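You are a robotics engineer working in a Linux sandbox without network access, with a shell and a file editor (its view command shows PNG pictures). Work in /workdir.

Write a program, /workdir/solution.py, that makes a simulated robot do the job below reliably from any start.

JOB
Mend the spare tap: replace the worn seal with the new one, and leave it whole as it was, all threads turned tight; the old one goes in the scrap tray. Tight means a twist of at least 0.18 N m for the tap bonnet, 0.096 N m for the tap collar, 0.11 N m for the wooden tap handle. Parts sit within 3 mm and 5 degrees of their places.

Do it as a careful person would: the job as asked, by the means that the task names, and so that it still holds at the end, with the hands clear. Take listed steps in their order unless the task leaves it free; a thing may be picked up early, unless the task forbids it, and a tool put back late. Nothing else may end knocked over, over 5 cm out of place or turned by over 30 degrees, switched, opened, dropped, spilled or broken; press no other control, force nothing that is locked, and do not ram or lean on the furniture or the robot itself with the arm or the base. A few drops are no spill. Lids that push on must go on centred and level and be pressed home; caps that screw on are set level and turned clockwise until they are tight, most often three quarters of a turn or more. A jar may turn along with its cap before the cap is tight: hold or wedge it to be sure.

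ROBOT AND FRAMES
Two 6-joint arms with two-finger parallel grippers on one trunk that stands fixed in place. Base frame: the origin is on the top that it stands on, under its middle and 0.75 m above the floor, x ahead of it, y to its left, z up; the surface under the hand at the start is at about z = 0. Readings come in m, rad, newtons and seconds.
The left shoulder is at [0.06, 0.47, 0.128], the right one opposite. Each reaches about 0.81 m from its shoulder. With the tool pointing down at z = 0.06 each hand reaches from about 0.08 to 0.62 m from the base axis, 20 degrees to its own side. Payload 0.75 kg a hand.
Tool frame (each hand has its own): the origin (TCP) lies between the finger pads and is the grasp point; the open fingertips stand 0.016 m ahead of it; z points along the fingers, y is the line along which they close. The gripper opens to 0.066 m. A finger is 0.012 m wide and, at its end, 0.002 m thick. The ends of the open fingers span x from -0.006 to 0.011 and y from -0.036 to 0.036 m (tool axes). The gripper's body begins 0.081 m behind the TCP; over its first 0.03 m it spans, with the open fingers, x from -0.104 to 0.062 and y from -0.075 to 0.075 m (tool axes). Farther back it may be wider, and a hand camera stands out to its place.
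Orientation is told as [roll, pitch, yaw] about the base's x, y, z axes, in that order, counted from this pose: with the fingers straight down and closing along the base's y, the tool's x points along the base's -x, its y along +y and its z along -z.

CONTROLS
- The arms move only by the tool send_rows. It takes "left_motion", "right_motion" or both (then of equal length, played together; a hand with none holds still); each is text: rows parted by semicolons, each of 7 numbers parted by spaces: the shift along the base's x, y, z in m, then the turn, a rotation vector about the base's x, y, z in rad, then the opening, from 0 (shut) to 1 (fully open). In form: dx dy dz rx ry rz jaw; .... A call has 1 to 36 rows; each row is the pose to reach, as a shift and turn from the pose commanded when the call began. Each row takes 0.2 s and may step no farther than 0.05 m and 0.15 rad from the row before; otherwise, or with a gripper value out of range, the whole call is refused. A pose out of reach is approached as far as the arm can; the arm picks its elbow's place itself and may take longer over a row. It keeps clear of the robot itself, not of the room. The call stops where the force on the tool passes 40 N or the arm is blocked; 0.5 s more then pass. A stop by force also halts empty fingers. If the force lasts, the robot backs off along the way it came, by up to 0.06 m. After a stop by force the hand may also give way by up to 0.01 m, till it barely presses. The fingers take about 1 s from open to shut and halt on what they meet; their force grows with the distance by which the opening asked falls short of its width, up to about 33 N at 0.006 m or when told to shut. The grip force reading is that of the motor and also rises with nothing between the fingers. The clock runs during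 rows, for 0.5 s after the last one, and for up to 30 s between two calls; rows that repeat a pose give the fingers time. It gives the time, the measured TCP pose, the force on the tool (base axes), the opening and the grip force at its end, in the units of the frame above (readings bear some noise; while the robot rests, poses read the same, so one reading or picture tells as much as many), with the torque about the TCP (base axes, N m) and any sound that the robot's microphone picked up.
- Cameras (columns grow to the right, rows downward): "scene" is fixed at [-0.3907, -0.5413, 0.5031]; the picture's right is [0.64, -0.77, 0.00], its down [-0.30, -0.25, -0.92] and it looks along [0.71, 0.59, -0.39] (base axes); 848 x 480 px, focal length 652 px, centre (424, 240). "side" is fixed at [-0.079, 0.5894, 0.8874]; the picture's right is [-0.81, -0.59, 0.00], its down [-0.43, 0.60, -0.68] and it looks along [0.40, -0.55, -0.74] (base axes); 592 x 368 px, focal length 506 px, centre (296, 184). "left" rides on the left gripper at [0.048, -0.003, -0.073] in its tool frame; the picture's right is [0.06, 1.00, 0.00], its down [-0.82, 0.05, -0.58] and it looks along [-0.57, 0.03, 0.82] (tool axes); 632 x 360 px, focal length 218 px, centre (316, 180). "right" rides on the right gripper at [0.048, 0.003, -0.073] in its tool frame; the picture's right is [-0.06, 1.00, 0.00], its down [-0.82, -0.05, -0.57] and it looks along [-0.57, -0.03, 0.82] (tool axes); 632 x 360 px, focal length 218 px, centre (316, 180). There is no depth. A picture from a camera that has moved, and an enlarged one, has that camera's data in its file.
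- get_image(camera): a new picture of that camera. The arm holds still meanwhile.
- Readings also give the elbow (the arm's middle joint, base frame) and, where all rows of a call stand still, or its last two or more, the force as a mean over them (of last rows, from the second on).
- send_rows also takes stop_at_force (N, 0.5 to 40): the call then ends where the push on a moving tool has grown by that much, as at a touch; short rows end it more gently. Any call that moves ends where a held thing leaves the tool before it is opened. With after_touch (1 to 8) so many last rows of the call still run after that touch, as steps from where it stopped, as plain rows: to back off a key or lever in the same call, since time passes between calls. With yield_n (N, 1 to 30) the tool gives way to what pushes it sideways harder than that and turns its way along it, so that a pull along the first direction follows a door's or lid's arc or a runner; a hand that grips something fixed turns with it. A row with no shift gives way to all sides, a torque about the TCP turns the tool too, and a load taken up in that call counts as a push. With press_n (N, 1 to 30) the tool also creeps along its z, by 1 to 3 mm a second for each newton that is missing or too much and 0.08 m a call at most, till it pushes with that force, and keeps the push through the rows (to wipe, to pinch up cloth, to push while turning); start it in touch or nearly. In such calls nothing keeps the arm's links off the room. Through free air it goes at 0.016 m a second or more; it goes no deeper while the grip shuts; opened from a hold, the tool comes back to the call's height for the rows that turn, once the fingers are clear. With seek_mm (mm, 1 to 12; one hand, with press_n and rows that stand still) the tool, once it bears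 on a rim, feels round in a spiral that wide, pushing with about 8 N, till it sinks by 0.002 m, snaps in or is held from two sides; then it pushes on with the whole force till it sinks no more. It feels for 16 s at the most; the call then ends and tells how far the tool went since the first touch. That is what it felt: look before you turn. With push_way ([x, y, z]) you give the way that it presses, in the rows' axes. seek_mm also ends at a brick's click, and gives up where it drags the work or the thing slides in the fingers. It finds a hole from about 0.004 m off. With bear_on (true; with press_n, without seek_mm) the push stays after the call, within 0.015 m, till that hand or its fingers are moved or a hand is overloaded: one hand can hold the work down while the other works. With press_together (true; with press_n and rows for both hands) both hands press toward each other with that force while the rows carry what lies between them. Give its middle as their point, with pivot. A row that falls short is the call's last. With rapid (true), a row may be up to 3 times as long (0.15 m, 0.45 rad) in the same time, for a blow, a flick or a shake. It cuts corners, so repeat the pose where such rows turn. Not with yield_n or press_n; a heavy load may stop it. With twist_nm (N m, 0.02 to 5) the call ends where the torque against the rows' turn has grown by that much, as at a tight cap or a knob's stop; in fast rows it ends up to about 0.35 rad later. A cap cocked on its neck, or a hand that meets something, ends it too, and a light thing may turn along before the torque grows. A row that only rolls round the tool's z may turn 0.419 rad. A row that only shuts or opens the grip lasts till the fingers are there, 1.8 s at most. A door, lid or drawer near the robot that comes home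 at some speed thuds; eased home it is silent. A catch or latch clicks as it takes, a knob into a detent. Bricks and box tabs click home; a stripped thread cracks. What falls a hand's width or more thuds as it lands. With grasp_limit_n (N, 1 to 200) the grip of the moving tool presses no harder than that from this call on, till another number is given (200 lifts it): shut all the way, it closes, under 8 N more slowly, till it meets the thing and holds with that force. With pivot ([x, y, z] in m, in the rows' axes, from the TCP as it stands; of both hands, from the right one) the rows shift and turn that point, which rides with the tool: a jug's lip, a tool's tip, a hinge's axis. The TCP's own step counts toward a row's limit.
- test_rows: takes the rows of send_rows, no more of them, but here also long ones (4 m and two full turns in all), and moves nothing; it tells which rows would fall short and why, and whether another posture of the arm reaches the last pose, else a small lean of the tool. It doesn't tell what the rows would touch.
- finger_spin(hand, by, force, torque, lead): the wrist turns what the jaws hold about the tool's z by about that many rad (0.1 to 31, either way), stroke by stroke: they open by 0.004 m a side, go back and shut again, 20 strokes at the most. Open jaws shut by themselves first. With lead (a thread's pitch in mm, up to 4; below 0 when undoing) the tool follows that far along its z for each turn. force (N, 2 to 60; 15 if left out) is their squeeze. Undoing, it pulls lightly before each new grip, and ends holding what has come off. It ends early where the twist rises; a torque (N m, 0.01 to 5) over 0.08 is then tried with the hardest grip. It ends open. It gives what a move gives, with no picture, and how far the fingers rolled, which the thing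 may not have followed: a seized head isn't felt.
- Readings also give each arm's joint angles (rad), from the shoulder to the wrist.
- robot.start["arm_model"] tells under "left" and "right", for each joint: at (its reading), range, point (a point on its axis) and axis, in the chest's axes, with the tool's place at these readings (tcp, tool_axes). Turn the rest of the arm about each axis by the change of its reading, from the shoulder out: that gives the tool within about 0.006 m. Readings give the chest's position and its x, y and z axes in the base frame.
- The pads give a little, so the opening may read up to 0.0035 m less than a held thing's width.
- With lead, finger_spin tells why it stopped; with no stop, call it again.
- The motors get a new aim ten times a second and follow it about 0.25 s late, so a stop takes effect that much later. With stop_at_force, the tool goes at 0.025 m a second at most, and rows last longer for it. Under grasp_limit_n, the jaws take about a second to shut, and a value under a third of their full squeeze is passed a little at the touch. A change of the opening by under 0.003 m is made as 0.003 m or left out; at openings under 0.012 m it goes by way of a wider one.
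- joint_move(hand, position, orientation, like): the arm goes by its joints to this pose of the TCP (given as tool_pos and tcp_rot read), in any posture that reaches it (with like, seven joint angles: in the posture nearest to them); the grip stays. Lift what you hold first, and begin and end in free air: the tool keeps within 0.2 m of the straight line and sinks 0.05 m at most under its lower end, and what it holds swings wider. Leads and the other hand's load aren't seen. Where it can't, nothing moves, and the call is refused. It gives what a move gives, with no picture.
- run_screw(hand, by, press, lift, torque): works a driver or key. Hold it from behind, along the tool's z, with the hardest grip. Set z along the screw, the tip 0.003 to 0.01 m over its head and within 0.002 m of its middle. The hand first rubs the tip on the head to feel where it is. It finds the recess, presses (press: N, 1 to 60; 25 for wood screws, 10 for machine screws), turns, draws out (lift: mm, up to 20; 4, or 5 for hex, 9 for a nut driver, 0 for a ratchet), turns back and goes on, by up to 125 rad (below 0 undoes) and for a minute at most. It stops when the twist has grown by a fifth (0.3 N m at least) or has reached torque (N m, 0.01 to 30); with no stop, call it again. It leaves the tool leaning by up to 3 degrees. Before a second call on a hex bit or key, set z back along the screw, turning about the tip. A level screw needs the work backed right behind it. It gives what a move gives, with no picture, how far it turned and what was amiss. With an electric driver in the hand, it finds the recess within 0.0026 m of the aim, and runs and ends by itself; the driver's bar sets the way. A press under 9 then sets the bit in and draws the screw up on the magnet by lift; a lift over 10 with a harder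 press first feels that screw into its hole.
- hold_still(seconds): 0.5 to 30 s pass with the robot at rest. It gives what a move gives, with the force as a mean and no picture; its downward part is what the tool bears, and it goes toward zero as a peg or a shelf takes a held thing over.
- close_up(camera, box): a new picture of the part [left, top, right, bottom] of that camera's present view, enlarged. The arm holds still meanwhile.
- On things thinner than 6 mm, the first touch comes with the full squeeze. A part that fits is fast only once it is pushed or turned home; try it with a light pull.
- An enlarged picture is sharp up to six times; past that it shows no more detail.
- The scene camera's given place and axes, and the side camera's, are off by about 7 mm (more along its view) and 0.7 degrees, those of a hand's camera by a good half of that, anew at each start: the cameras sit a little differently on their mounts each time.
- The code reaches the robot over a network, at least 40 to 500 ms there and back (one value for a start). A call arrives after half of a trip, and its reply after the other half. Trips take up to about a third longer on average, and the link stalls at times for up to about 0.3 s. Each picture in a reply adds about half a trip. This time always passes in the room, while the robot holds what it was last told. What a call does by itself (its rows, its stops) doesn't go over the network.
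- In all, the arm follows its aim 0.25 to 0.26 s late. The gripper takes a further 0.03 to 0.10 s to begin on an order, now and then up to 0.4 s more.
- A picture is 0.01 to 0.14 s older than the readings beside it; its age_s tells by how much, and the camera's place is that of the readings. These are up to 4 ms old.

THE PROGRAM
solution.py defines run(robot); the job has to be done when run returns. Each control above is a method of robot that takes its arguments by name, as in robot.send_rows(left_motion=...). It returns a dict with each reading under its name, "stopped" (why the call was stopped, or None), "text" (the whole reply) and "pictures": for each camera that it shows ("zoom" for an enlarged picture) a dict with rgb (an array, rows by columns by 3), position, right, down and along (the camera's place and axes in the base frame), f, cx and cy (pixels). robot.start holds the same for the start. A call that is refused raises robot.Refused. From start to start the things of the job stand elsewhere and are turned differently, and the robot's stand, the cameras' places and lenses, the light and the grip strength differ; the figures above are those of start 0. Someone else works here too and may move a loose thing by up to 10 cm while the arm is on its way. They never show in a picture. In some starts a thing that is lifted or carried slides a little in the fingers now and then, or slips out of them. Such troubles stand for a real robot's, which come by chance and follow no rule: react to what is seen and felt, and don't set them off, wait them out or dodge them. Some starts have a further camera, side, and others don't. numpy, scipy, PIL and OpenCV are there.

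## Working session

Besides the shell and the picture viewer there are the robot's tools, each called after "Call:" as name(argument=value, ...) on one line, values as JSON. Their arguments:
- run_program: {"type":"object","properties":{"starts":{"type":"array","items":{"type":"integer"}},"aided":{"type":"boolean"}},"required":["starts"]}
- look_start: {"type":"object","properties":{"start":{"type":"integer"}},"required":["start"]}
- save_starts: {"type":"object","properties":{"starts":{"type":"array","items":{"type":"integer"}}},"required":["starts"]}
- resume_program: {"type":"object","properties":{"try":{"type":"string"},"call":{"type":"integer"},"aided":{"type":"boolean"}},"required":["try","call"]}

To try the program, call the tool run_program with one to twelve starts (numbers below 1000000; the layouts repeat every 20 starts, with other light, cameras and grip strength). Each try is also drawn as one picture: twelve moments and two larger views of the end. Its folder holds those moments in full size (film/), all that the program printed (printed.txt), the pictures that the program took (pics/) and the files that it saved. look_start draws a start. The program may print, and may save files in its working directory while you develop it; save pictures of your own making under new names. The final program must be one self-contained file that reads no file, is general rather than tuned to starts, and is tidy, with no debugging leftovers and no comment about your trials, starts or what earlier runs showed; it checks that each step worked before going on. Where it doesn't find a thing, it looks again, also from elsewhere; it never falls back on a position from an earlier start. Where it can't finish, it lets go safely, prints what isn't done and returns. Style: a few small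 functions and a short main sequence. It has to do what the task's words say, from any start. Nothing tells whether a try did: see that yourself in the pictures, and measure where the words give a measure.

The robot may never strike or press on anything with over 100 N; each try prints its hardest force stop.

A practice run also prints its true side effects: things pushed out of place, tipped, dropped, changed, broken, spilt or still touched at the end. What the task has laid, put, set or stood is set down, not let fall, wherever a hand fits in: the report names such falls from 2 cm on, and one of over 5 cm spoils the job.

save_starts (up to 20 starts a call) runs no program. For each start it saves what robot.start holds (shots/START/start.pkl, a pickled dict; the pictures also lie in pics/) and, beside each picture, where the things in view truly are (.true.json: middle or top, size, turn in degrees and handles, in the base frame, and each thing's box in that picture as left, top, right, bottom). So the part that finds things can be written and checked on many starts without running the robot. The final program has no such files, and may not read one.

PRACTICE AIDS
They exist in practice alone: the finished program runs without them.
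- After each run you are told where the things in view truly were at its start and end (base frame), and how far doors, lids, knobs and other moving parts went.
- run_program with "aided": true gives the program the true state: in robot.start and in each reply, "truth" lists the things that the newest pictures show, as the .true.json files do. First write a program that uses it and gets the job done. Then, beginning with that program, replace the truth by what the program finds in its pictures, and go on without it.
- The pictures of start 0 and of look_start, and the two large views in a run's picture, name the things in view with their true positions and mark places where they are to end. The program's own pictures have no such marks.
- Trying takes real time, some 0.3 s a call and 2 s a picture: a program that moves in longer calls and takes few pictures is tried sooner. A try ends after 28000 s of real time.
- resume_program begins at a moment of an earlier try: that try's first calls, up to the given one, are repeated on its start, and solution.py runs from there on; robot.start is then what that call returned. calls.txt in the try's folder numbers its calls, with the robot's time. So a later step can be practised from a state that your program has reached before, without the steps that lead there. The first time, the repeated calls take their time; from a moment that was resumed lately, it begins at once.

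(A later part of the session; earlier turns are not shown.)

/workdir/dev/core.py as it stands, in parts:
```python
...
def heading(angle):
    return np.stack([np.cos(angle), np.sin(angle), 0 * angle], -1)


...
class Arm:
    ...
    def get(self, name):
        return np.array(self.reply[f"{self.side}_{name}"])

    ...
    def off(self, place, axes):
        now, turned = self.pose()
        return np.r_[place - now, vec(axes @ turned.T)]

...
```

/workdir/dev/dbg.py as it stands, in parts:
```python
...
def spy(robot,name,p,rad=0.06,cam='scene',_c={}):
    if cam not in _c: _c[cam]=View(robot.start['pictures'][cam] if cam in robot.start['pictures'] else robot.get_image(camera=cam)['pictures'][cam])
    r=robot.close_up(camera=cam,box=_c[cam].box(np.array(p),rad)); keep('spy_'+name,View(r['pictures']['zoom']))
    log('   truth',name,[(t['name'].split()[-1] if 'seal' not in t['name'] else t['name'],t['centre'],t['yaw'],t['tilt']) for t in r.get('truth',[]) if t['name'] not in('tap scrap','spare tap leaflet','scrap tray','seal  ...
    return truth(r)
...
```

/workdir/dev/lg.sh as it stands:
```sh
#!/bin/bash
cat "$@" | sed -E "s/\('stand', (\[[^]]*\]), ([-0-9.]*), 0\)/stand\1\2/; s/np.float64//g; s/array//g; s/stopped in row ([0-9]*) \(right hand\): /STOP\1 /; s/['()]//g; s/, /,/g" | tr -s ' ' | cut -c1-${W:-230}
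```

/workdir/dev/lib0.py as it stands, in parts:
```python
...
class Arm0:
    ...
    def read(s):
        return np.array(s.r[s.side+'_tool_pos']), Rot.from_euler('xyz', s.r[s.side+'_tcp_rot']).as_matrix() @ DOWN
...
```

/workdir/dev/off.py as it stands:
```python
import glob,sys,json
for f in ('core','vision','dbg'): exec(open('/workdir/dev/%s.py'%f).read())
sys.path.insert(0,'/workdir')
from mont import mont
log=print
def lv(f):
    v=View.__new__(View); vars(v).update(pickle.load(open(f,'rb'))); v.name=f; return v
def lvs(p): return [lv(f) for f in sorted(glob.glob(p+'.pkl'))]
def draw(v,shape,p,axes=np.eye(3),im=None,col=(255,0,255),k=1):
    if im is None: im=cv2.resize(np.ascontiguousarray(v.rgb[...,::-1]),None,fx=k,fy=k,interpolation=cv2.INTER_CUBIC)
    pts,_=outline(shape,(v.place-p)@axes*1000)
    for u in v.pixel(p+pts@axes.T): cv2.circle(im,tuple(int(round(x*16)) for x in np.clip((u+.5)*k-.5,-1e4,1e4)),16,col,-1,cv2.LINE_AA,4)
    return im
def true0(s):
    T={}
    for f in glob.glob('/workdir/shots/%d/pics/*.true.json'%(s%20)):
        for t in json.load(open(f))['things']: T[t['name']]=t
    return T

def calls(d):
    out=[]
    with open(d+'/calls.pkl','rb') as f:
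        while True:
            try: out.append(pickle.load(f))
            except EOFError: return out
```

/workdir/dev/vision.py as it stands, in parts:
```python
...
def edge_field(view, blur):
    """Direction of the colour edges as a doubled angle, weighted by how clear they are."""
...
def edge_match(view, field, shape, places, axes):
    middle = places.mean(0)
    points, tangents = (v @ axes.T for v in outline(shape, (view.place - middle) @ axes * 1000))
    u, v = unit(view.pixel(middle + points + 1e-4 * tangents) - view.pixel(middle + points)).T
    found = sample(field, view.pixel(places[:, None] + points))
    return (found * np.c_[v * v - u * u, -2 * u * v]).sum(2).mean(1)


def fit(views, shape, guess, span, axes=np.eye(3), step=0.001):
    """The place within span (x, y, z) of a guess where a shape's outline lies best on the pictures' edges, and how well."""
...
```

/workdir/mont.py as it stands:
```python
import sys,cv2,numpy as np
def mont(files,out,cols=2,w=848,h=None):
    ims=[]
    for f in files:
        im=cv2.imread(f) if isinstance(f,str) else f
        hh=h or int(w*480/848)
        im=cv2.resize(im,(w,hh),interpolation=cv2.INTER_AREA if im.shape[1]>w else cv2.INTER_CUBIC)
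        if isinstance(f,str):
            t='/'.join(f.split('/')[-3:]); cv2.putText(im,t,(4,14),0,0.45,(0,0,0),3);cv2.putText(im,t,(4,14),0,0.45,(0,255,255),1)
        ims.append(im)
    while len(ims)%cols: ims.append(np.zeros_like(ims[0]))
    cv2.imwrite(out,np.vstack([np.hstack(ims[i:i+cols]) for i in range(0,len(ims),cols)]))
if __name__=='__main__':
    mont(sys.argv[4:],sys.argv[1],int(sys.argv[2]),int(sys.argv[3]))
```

View /tmp/m.jpg

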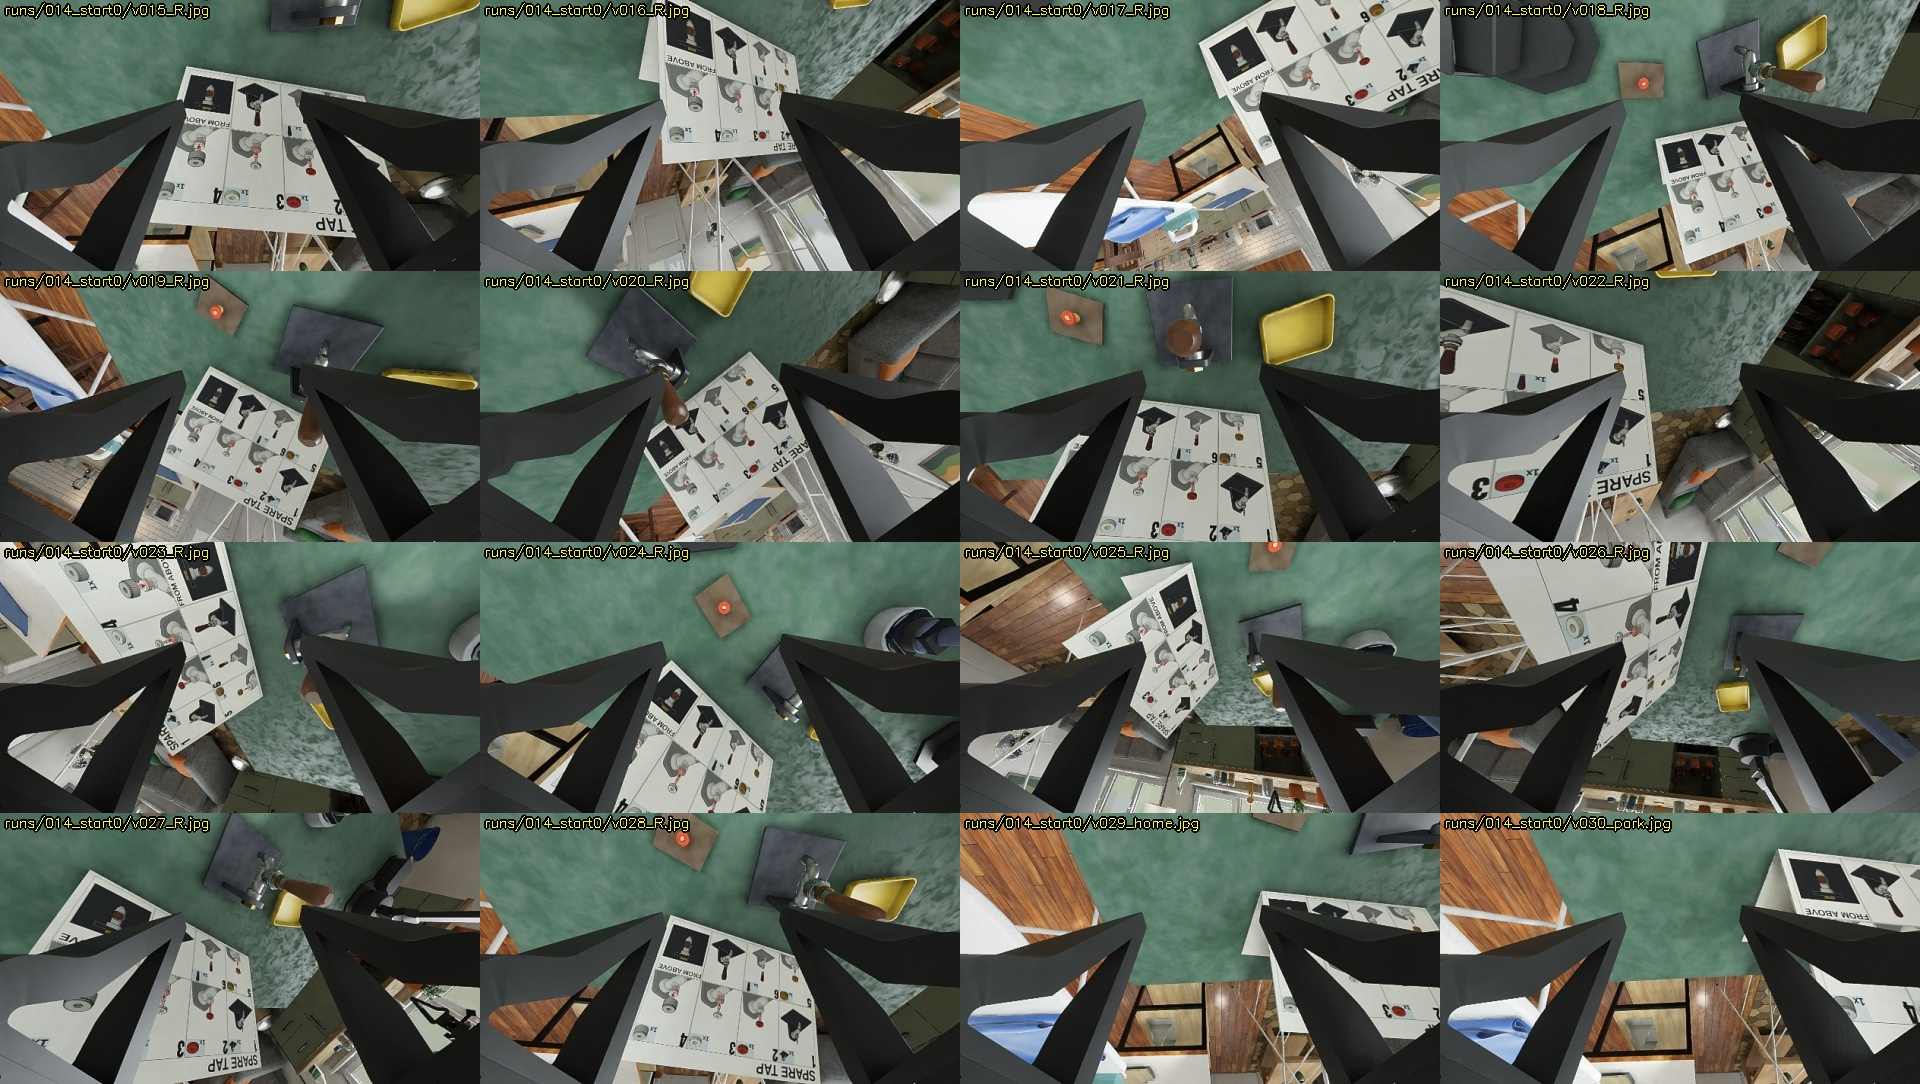

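View /tmp/m2.jpg

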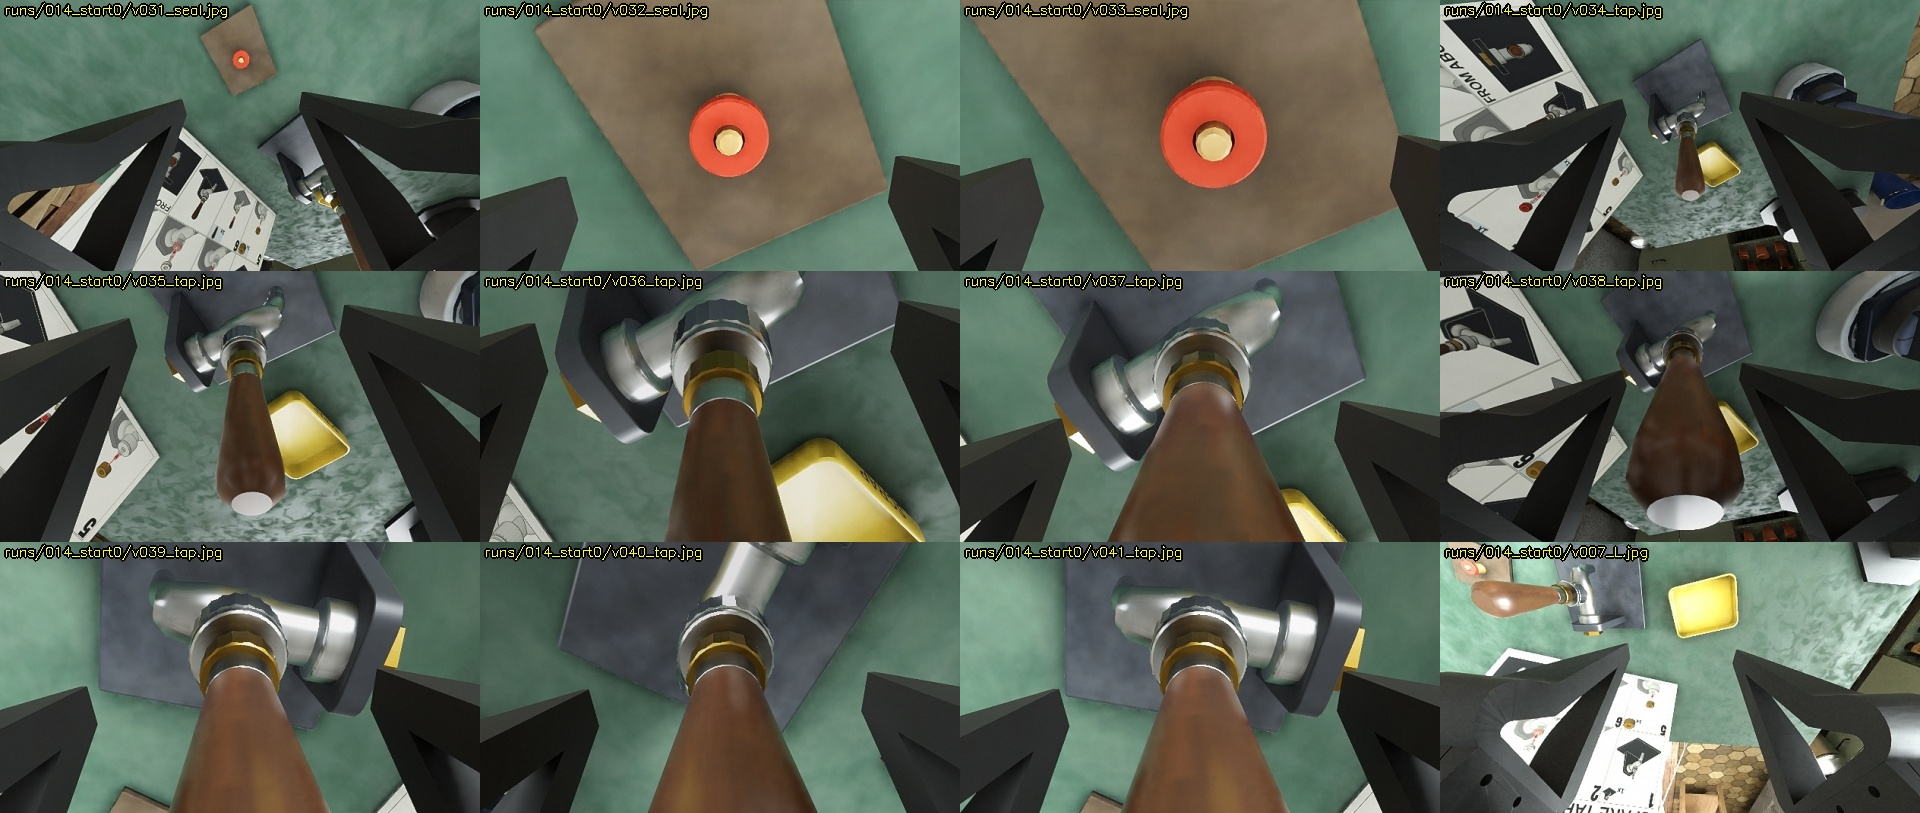

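```bash
cd /workdir; ls runs/009_start0/*.jpg runs/009_start9/*.jpg runs/012_start0/*.jpg runs/013_start0/*.jpg | sed 's/runs.//' | tr '\n' ' '; cat runs/012_start0/log.txt | dev/lg.sh | tail -30
```

```text
009_start0/v001_tap.jpg 009_start0/v002_spy_undo.jpg 009_start0/v003_inhand.jpg 009_start0/v004_placed.jpg 009_start0/v005_above.jpg 009_start0/v006_spy_parked.jpg 009_start0/v007_collar.jpg 009_start0/v008_spy_collar.jpg 009_start0/v009_collar.jpg 009_start0/v010_spy_undo.jpg 009_start0/v011_spy_undo.jpg 009_start0/v012_spy_undo.jpg 009_start0/v013_inhand.jpg 009_start0/v014_placed.jpg 009_start0/v015_above.jpg 009_start0/v016_spy_parked.jpg 009_start0/v017_bonnet.jpg 009_start0/v018_spy_bonnet.jpg 009_start9/v001_tap.jpg 009_start9/v002_spy_undo.jpg 009_start9/v003_inhand.jpg 009_start9/v004_placed.jpg 009_start9/v005_above.jpg 009_start9/v006_spy_parked.jpg 009_start9/v007_collar.jpg 009_start9/v008_spy_collar.jpg 009_start9/v009_collar.jpg 009_start9/v010_spy_undo.jpg 009_start9/v011_spy_undo.jpg 009_start9/v012_spy_undo.jpg 009_start9/v013_inhand.jpg 009_start9/v014_placed.jpg 009_start9/v015_above.jpg 009_start9/v016_spy_parked.jpg 009_start9/v017_bonnet.jpg 009_start9/v018_spy_bonnet.jpg 012_start0/v001_far.jpg 012_start0/v002_near.jpg 012_start0/v003_back.jpg 012_start0/v004_grip.jpg 012_start0/v005_turn.jpg 012_start0/v006_back.jpg 012_start0/v007_grip.jpg 012_start0/v008_turn.jpg 012_start0/v009_back.jpg 012_start0/v010_grip.jpg 012_start0/v011_turn.jpg 012_start0/v012_pull.jpg 012_start0/v013_back.jpg 012_start0/v014_grip.jpg 012_start0/v015_turn.jpg 012_start0/v016_pull.jpg 012_start0/v017_back.jpg 012_start0/v018_grip.jpg 012_start0/v019_turn.jpg 012_start0/v020_pull.jpg 012_start0/v021_back.jpg 012_start0/v022_grip.jpg 012_start0/v023_turn.jpg 012_start0/v024_pull.jpg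 012_start0/v025_back.jpg 012_start0/v026_grip.jpg 012_start0/v027_turn.jpg 012_start0/v028_pull.jpg 012_start0/v029_spy_off.jpg 012_start0/v030_spy_up.jpg 012_start0/v031_inhand.jpg 012_start0/v032_placed.jpg 012_start0/v033_above.jpg 012_start0/v034_spy_parked.jpg 012_start0/v035_washer.jpg 012_start0/v036_spy_washer.jpg 012_start0/v037_spy_washer.jpg 012_start0/v038_washer.jpg turn t 275.6 p [205.5 -96.7 126.5] tilt [0.1 0.2] gap 0.0315 gf 33.3 F [ 3.4 7.9 -0.7] T [ 0. -0.03 -0.02] q6 -2.487 
 q [204.8 -97.9 130.2] s 0.50 tool [-1.6 0.4 -3.6] stand [208,-97,76] -80.0 0 bonnet [208,-98,123] -112.0 3
pull t 277.5 p [204.6 -98.1 128.1] tilt [ 0.1 -0.2] gap 0.0315 gf 33.2 F [ 2.9 8.7 -7.2] T [ 0.05 -0.01 0.04] q6 -2.492 
 q [205.7 -98.2 133.1] s 0.57 tool [ 0.1 0.5 -4.7] stand [208,-97,76] -80.0 0 bonnet [208,-99,124] -110.0 2
back t 281.9 p [ 203.2 -100.2 133.1] tilt [ 0.1 -0.2] gap 0.0437 gf 0.2 F [ 2. 2.7 -0.7] T [-0.08 0. 0.01] q6 2.491 
 q [207.2 -96.4 129.8] s 0.62 tool [2.2 4.7 3.4] stand [208,-97,76] -80.0 0 bonnet [208,-97,121] 165.0 0
grip t 287.5 p [207.3 -99. 123.9] tilt [ 0. -0.2] gap 0.0331 gf 32.7 F [-0.5 -1.9 2.3] T [0.16 0.09 0.02] q6 2.48 
 q [207.1 -96.2 130.2] s 0.64 tool [ 2.4 0.5 -6.2] stand [208,-97,76] -80.0 0 bonnet [208,-97,121] 164.0 0
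turn t 290.9 p [203.6 -97.4 123.9] tilt [ 0. -0.4] gap 0.0331 gf 32.8 F [-0.5 0.2 7.6] T [-0.02 -0.02 0.01] q6 -2.487 
 q [206.3 -96.1 130.4] s 0.58 tool [ 2.6 0.6 -6.4] stand [208,-97,76] -80.0 0 bonnet [208,-97,121] 90.0 0
pull t 292.8 p [203. -98.8 125.7] tilt [-0.3 -1. ] gap 0.0331 gf 32.6 F [-1. -1.6 -2.2] T [ 0.07 -0.06 -0.03] q6 -2.491 
 q [205.8 -97.3 132.9] s 0.57 tool [ 2.5 0.5 -6.7] stand [208,-97,76] -80.0 0 bonnet [208,-99,123] 90.0 1
back t 297.1 p [203.8 -99.4 126.8] tilt [-0.1 -1.1] gap 0.0441 gf 0.1 F [ 0.2 1. -0.6] T [ 0.01 -0.02 0.02] q6 2.487 
 q [207.6 -96.3 130. ] s 0.62 tool [ 1.1 4.4 -3.2] stand [208,-97,76] -80.0 0 bonnet [209,-97,121] -155.0 0
grip t 303.0 p [207.7 -98.9 124. ] tilt [-0.2 -0.1] gap 0.0331 gf 32.5 F [-0.4 -1.8 0. ] T [0.03 0.03 0. ] q6 2.471 
 q [207.3 -96.1 130.4] s 0.66 tool [ 2.7 0.4 -6.4] stand [208,-97,76] -80.0 0 bonnet [208,-97,122] -155.0 0
turn t 306.4 p [203.5 -96.2 127.4] tilt [-0.1 -0.1] gap 0.0331 gf 33.2 F [-1.5 -0.2 0.1] T [ 0.04 -0.06 -0.01] q6 -2.477 
 q [206.8 -94.9 134.6] s 0.52 tool [ 2.7 0.5 -6.6] stand [208,-97,76] -80.0 0 bonnet [208,-96,125] 129.0 2
pull t 308.2 p [203.2 -97.7 130.6] tilt [-0.3 -0.6] gap 0.0331 gf 33.6 F [-1. 0.6 -2.9] T [ 0.12 0. -0.01] q6 -2.482 
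 q [205.8 -96.7 136.8] s 0.56 tool [ 1.9 0.5 -6. ] stand [208,-97,76] -80.0 0 bonnet [208,-97,128] 130.0 2
 truth off [stand[0.208,-0.097,0.076]-80.0,new seal,[0.195,-0.315,0.027],-108.0,0,bonnet,[0.208,-0.097,0.128],130.0,2,handle,[0.381,-0.522,0.047],-42.0,0,worn seal,[0.208,-0.097,0.115],-21.0,0]
up t 311.1 p [204.6 -97. 178.2] tilt [-0.3 -0.6] gap 0.0331 gf 33.4 F [ 0.1 -0.1 -2.6] T [ 0.08 -0.02 0.01] q6 -2.485 
 truth up [stand[0.208,-0.097,0.076]-80.0,new seal,[0.195,-0.315,0.027],-108.0,0,washer,[0.208,-0.097,0.121],8.0,0,bonnet,[0.209,-0.097,0.176],130.0,2,handle,[0.381,-0.522,0.047],-42.0,0,worn seal,[0.208,-0.097,0.115],-21.0,0]
CHECKPOINT bonnetoff call 276
placed t 322.6 p [ 301.2 -450.3 14.7] tilt [ 0.3 -0. ] gap 0.0331 gf 33.1 F [ 0.4 -0.2 2.8] T [0.09 0.03 0.03] q6 0.058 STOP11 the force on the tool changed by as much as was asked; the commanded pose now lies on the rows line,as 
open t 324.4 p [ 301.5 -451.3 15.1] tilt [ 0.4 -0.3] gap 0.0547 gf 0.0 F [ 0.2 -0.6 0.3] T [ 0. -0.02 0.04] q6 0.058 
 truth parked [stand[0.208,-0.097,0.076]-80.0,new seal,[0.195,-0.315,0.027],-108.0,0,bonnet,[0.298,-0.452,0.011],-80.0,0,handle,[0.381,-0.522,0.047],-42.0,0]
 truth washer [stand[0.208,-0.097,0.076]-80.0,new seal,[0.195,-0.315,0.027],-108.0,0,washer,[0.208,-0.097,0.121],8.0,0,bonnet,[0.298,-0.452,0.011],-80.0,0,handle,[0.381,-0.522,0.047],-42.0,0,worn seal,[0.208,-0.097,0.115],-21.0,0]
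 truth washer [stand[0.208,-0.097,0.076]-80.0,new seal,[0.195,-0.315,0.027],-108.0,0,washer,[0.208,-0.097,0.121],8.0,0,bonnet,[0.298,-0.452,0.011],-80.0,0,handle,[0.381,-0.522,0.047],-42.0,0,worn seal,[0.208,-0.097,0.115],-21.0,0]
CHECKPOINT washer call 295ls: cannot access 'runs/013_start0/*.jpg': No such file or directory
```

```bash
cd /workdir; python3 mont.py /tmp/m.jpg 4 480 runs/009_start0/v0{03_inhand,04_placed,05_above,07_collar,09_collar,13_inhand,14_placed,15_above}.jpg runs/012_start0/v0{01_far,02_near,04_grip,31_inhand,32_placed,33_above,35_washer,38_washer,36_spy_washer,37_spy_washer,29_spy_off}.jpg runs/009_start0/v008_spy_collar.jpg
```

```text
(no output)
```

View /tmp/m.jpg

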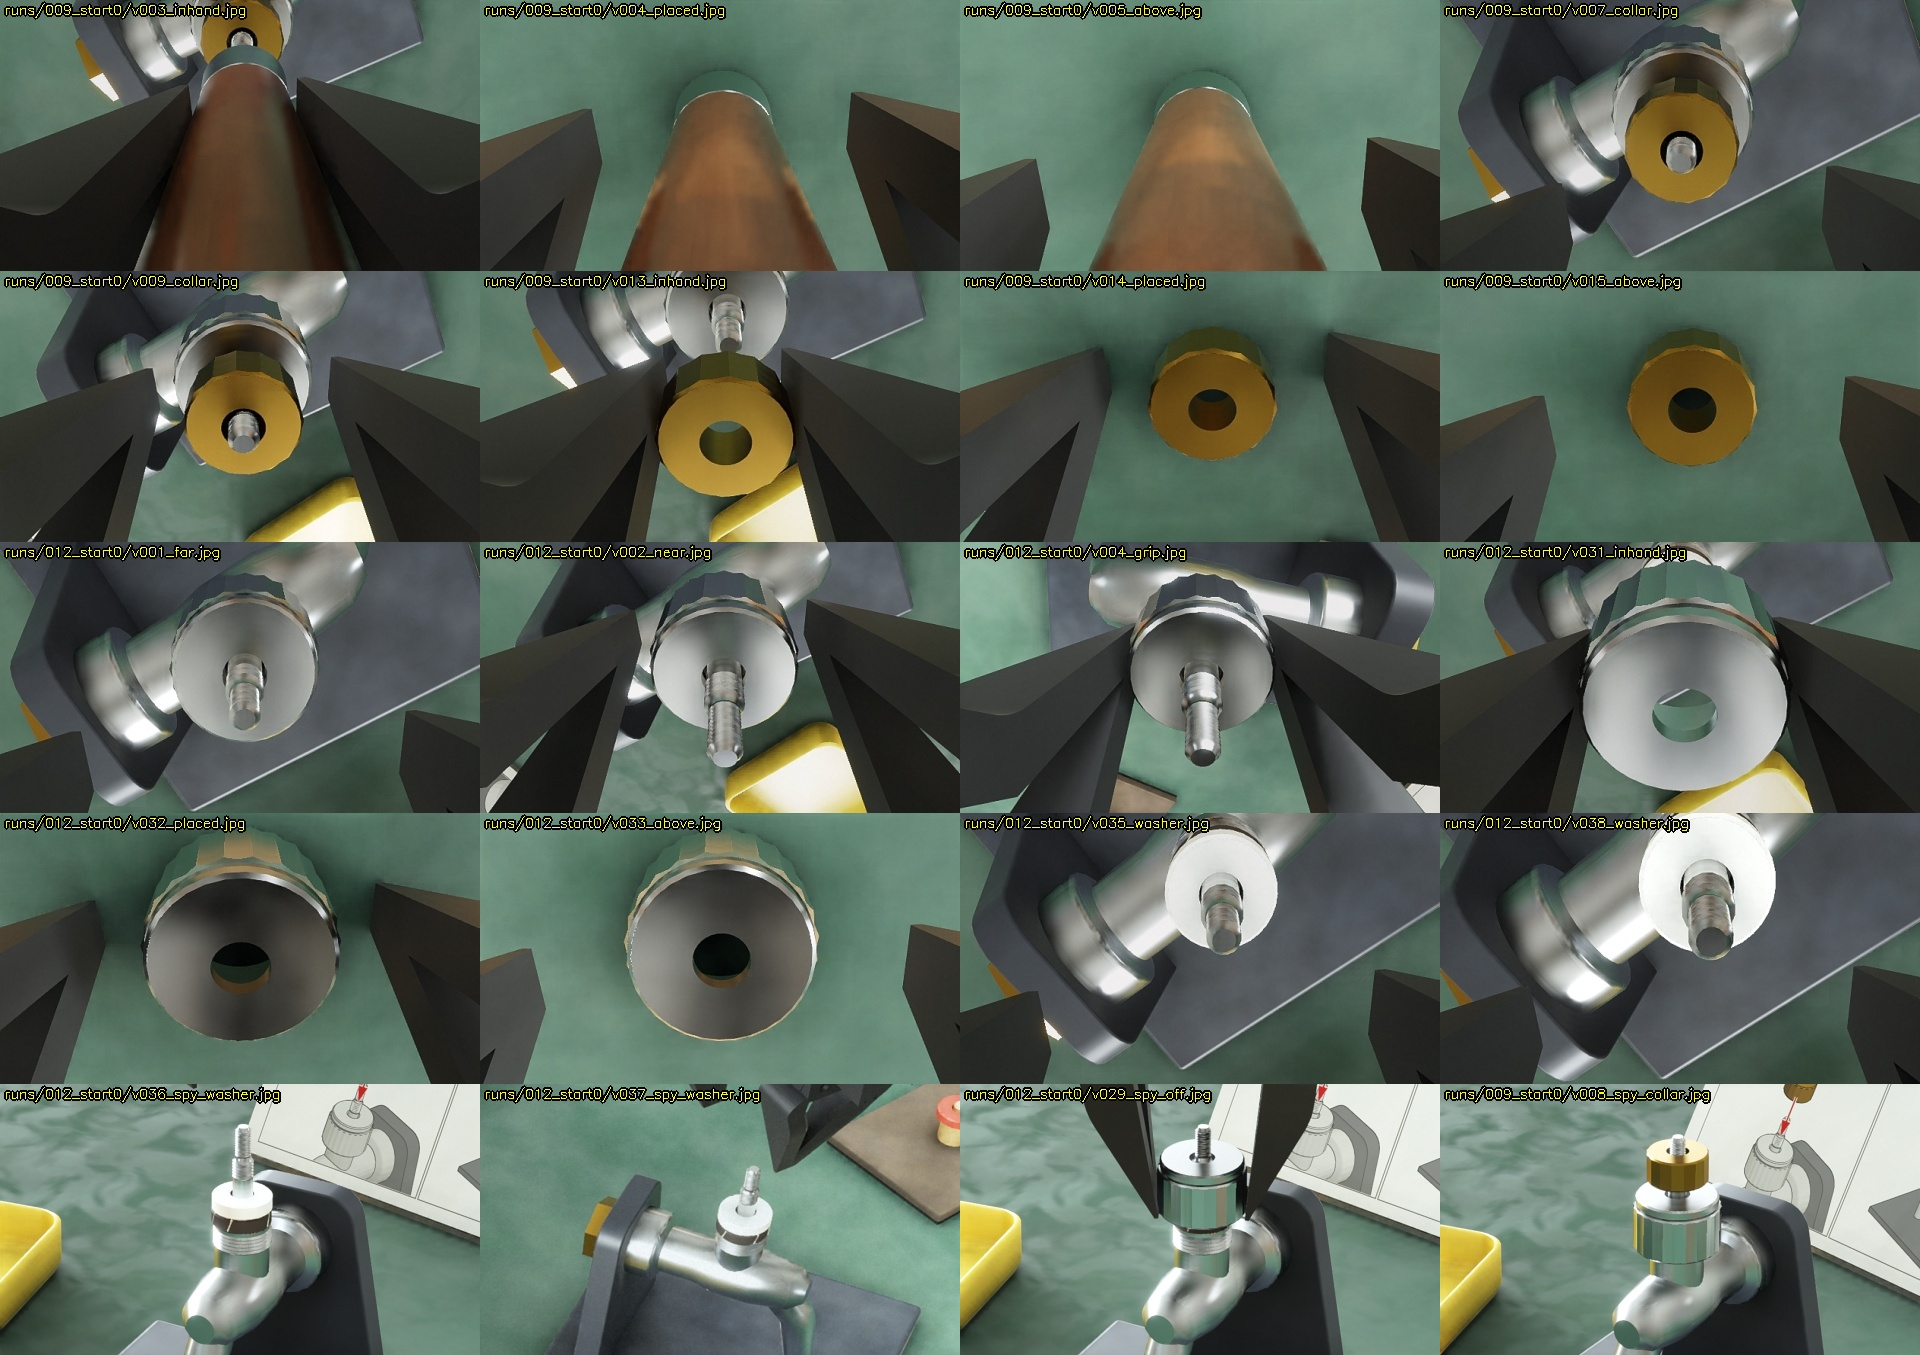

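```bash
cd /workdir; cat > /tmp/lay.py <<'E'
exec(open('/workdir/dev/off.py').read())
ims=[]
for s in range(20):
    T=true0(s); im=np.full((380,480,3),255,np.uint8)
    P=lambda p:(int(170-p[1]*400+0),int(340-p[0]*400))
    for n,c in(('spare tap stand',(90,90,90)),('spare tap leaflet',(200,0,0)),('seal board',(0,0,200)),('tap scrap',(0,200,200))):
        if n not in T: continue
        t=T[n];p=np.array(t.get('centre',t.get('top')));a=np.radians(t['yaw']);u,v=heading(a),heading(a+np.pi/2)
        cv2.polylines(im,[np.array([P(p+i*u*t['size'][0]/2+j*v*t['size'][1]/2) for i,j in((1,1),(1,-1),(-1,-1),(-1,1))])],True,c,1)
        if 'leaf' in n: cv2.line(im,P(p-u*.21),P(p+u*.21),c,2)
        else: cv2.circle(im,P(p),3,c,-1)
    for r in(.1,.2,.3,.4): cv2.circle(im,P([.06,-.47]),int(r*400),(0,150,0),1)
    cv2.circle(im,P([0,0]),20,(0,0,0),1);cv2.line(im,P([0,-.65]),P([.8,-.65]),(0,0,0),1)
    cv2.putText(im,str(s),(5,20),0,.7,(0,0,0),2);cv2.rectangle(im,(0,0),(479,379),(0,0,0),1);ims.append(im)
mont(ims,'/tmp/m.jpg',5,384,304)
E
python3 /tmp/lay.py; for d in runs/014_start*; do grep '^stand' $d/log.txt | uniq | wc -l; done | tr '\n' ' '; tail -5 runs/009_start0/printed.txt
```

```text
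1 1 1 1 1 1 1 1 1 1 1 1 
```

View /tmp/m.jpg

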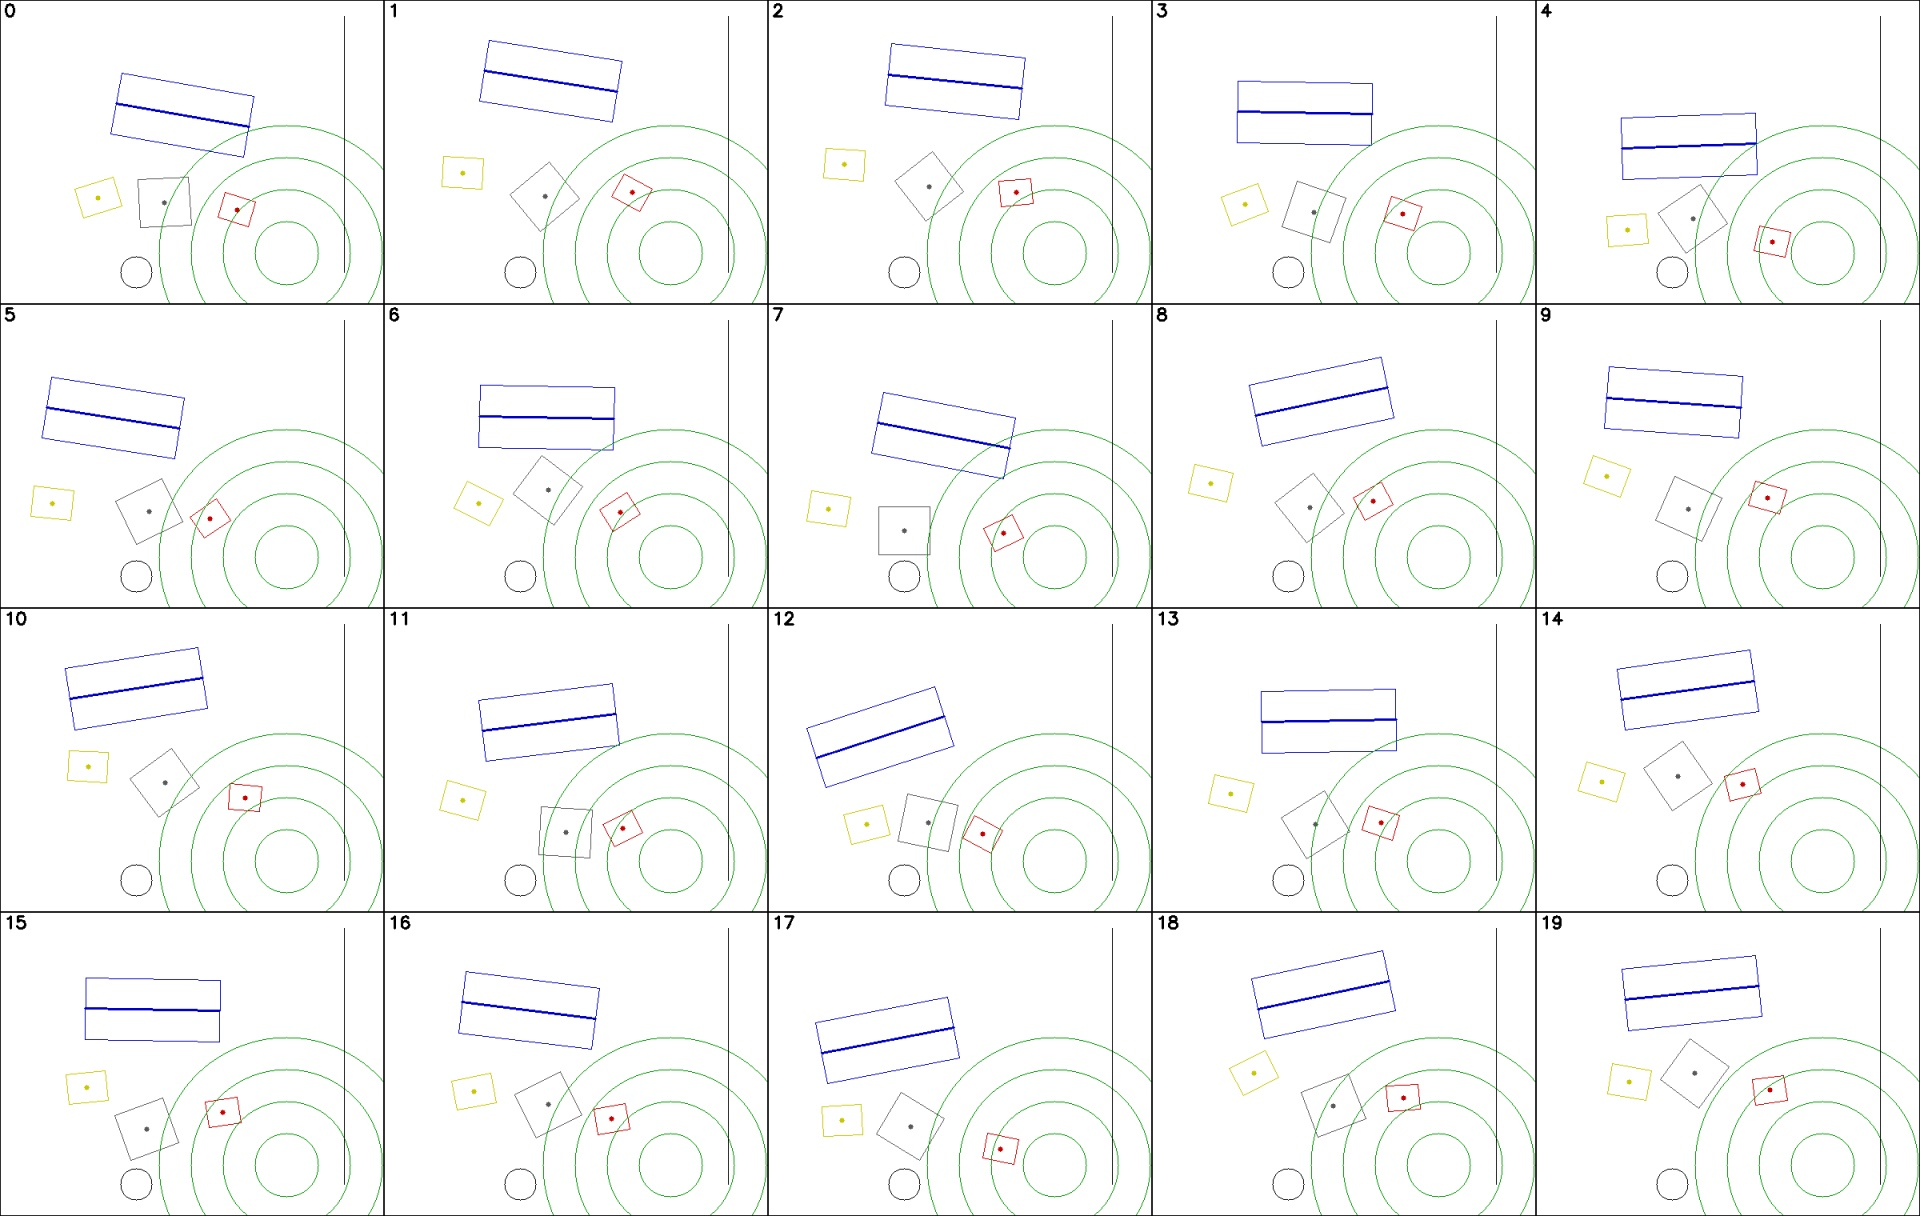

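```bash
cd /workdir; cp dev/core.py dev/vision.py dev/exp.py dev/old/ 2>/dev/null; cat > /tmp/shape.py <<'E'
exec(open('/workdir/dev/off.py').read())
from scipy.optimize import minimize
def best(views,mk,x0,p0,blur=1.2):
    F=[edge_field(v,blur) for v in views]
    f=lambda x:-np.mean([edge_match(v,g,mk(x[3:]),(p0+x[:3]/1000)[None],np.eye(3))[0] for v,g in zip(views,F)])
    x=np.r_[0,0,0,x0]
    for s in(.5,.2):
        r=minimize(f,x,method='Nelder-Mead',options=dict(initial_simplex=np.vstack([x,x+s*np.eye(len(x))]),xatol=.01,fatol=1e-4));x=r.x
    return x,-r.fun
ring=lambda x:([(x[0],0),(x[0],5.6),(x[0]-.3,6)],[(x[0]-.3,6),(x[1],6)])
for s in(0,1,2,3,4,5,7,11,12,14,18,19):
    V=lvs('/workdir/runs/014_start%d/v03[23]_seal'%s);T=true0(s)
    g=np.array(T['new seal']['centre'])-[0,0,.003]
    p,sc=fit(V,ring([11.25,4.5]),g,[.014,.014,.006])
    x,sc2=best(V,ring,[11.25,4.5],p);print(s,((p-g)*1000).round(1),round(sc,2),x.round(2),round(sc2,2))
V=lvs('/workdir/runs/009_start0/v00[79]_collar')
col=lambda x:([(x[0],0),(x[0],11),(x[1],12)],[(x[1],12),(x[2],12)])
print([v.rgb.shape for v in V])
for s in(0,9):
  for n in('v00[79]_collar','v01[45]_*'):
    V=lvs('/workdir/runs/009_start%d/%s'%(s,n));v=V[0] if 'col' not in n else V[1]
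    g=v.tool[0]-[0,0,.016]
    p,sc=fit(V,col([11.8,11.2,4.25]),g,[.01,.01,.008]);x,sc2=best(V,col,[11.8,11.2,4.25],p);print(s,n,p,round(sc,2),x.round(2),round(sc2,2))
E
python3 /tmp/shape.py
```

```text
0 [-2.3  0.4  3.2] 0.79 [ 1.64  1.77 -6.57 11.92  4.6 ] 0.86
1 [ 0.3 -1.   2.6] 0.77 [ 0.18  0.05  0.4  10.89  4.4 ] 0.83
2 [-6.2  1.4  4.2] 0.75 [ 0.21  0.12 -0.64 11.33  4.6 ] 0.83
3 [-1.3 -1.4  3.7] 0.78 [ 1.16  0.9  -3.75 11.66  4.6 ] 0.84
4 [1.4 2.6 0.8] 0.81 [ 0.75  2.25 -5.22 11.76  4.8 ] 0.86
5 [10.2 -1.2  2.4] 0.81 [-0.15 -0.1   0.44 11.21  4.62] 0.86
7 [1.2 1.9 1.8] 0.77 [-0.05 -0.04 -0.04 11.24  4.56] 0.83
11 [-0.3 -2.7  0.7] 0.81 [-0.14 -0.12  0.48 11.24  4.53] 0.86
12 [ 0.1  3.7 -0.4] 0.82 [-0.04  0.    0.08 11.3   4.63] 0.87
14 [ 9.4 -0.4  0.6] 0.74 [ 0.06  0.06 -0.98 11.71  4.65] 0.83
18 [3.3 1.8 2.3] 0.76 [ 1.54  0.51 -3.33 11.63  4.75] 0.83
19 [ 3.8  2.4 -1.8] 0.8 [ 0.02  0.06 -0.07 11.24  4.63] 0.84
[(360, 632, 3), (360, 632, 3)]
0 v00[79]_collar [ 0.2147 -0.0864  0.133 ] 0.65 [-0.    0.04 -0.3  11.78 11.5   4.45] 0.75
0 v01[45]_* [ 0.3801 -0.378  -0.0014] 0.69 [-0.03  0.01  0.11 11.69 11.21  4.4 ] 0.77
9 v00[79]_collar [ 0.218  -0.0526  0.1319] 0.7 [-0.02 -0.09  0.04 11.68 11.38  4.3 ] 0.79
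9 v01[45]_* [ 0.3838 -0.379  -0.0025] 0.73 [-0.06 -0.06  0.12 11.7  11.19  4.38] 0.79
```

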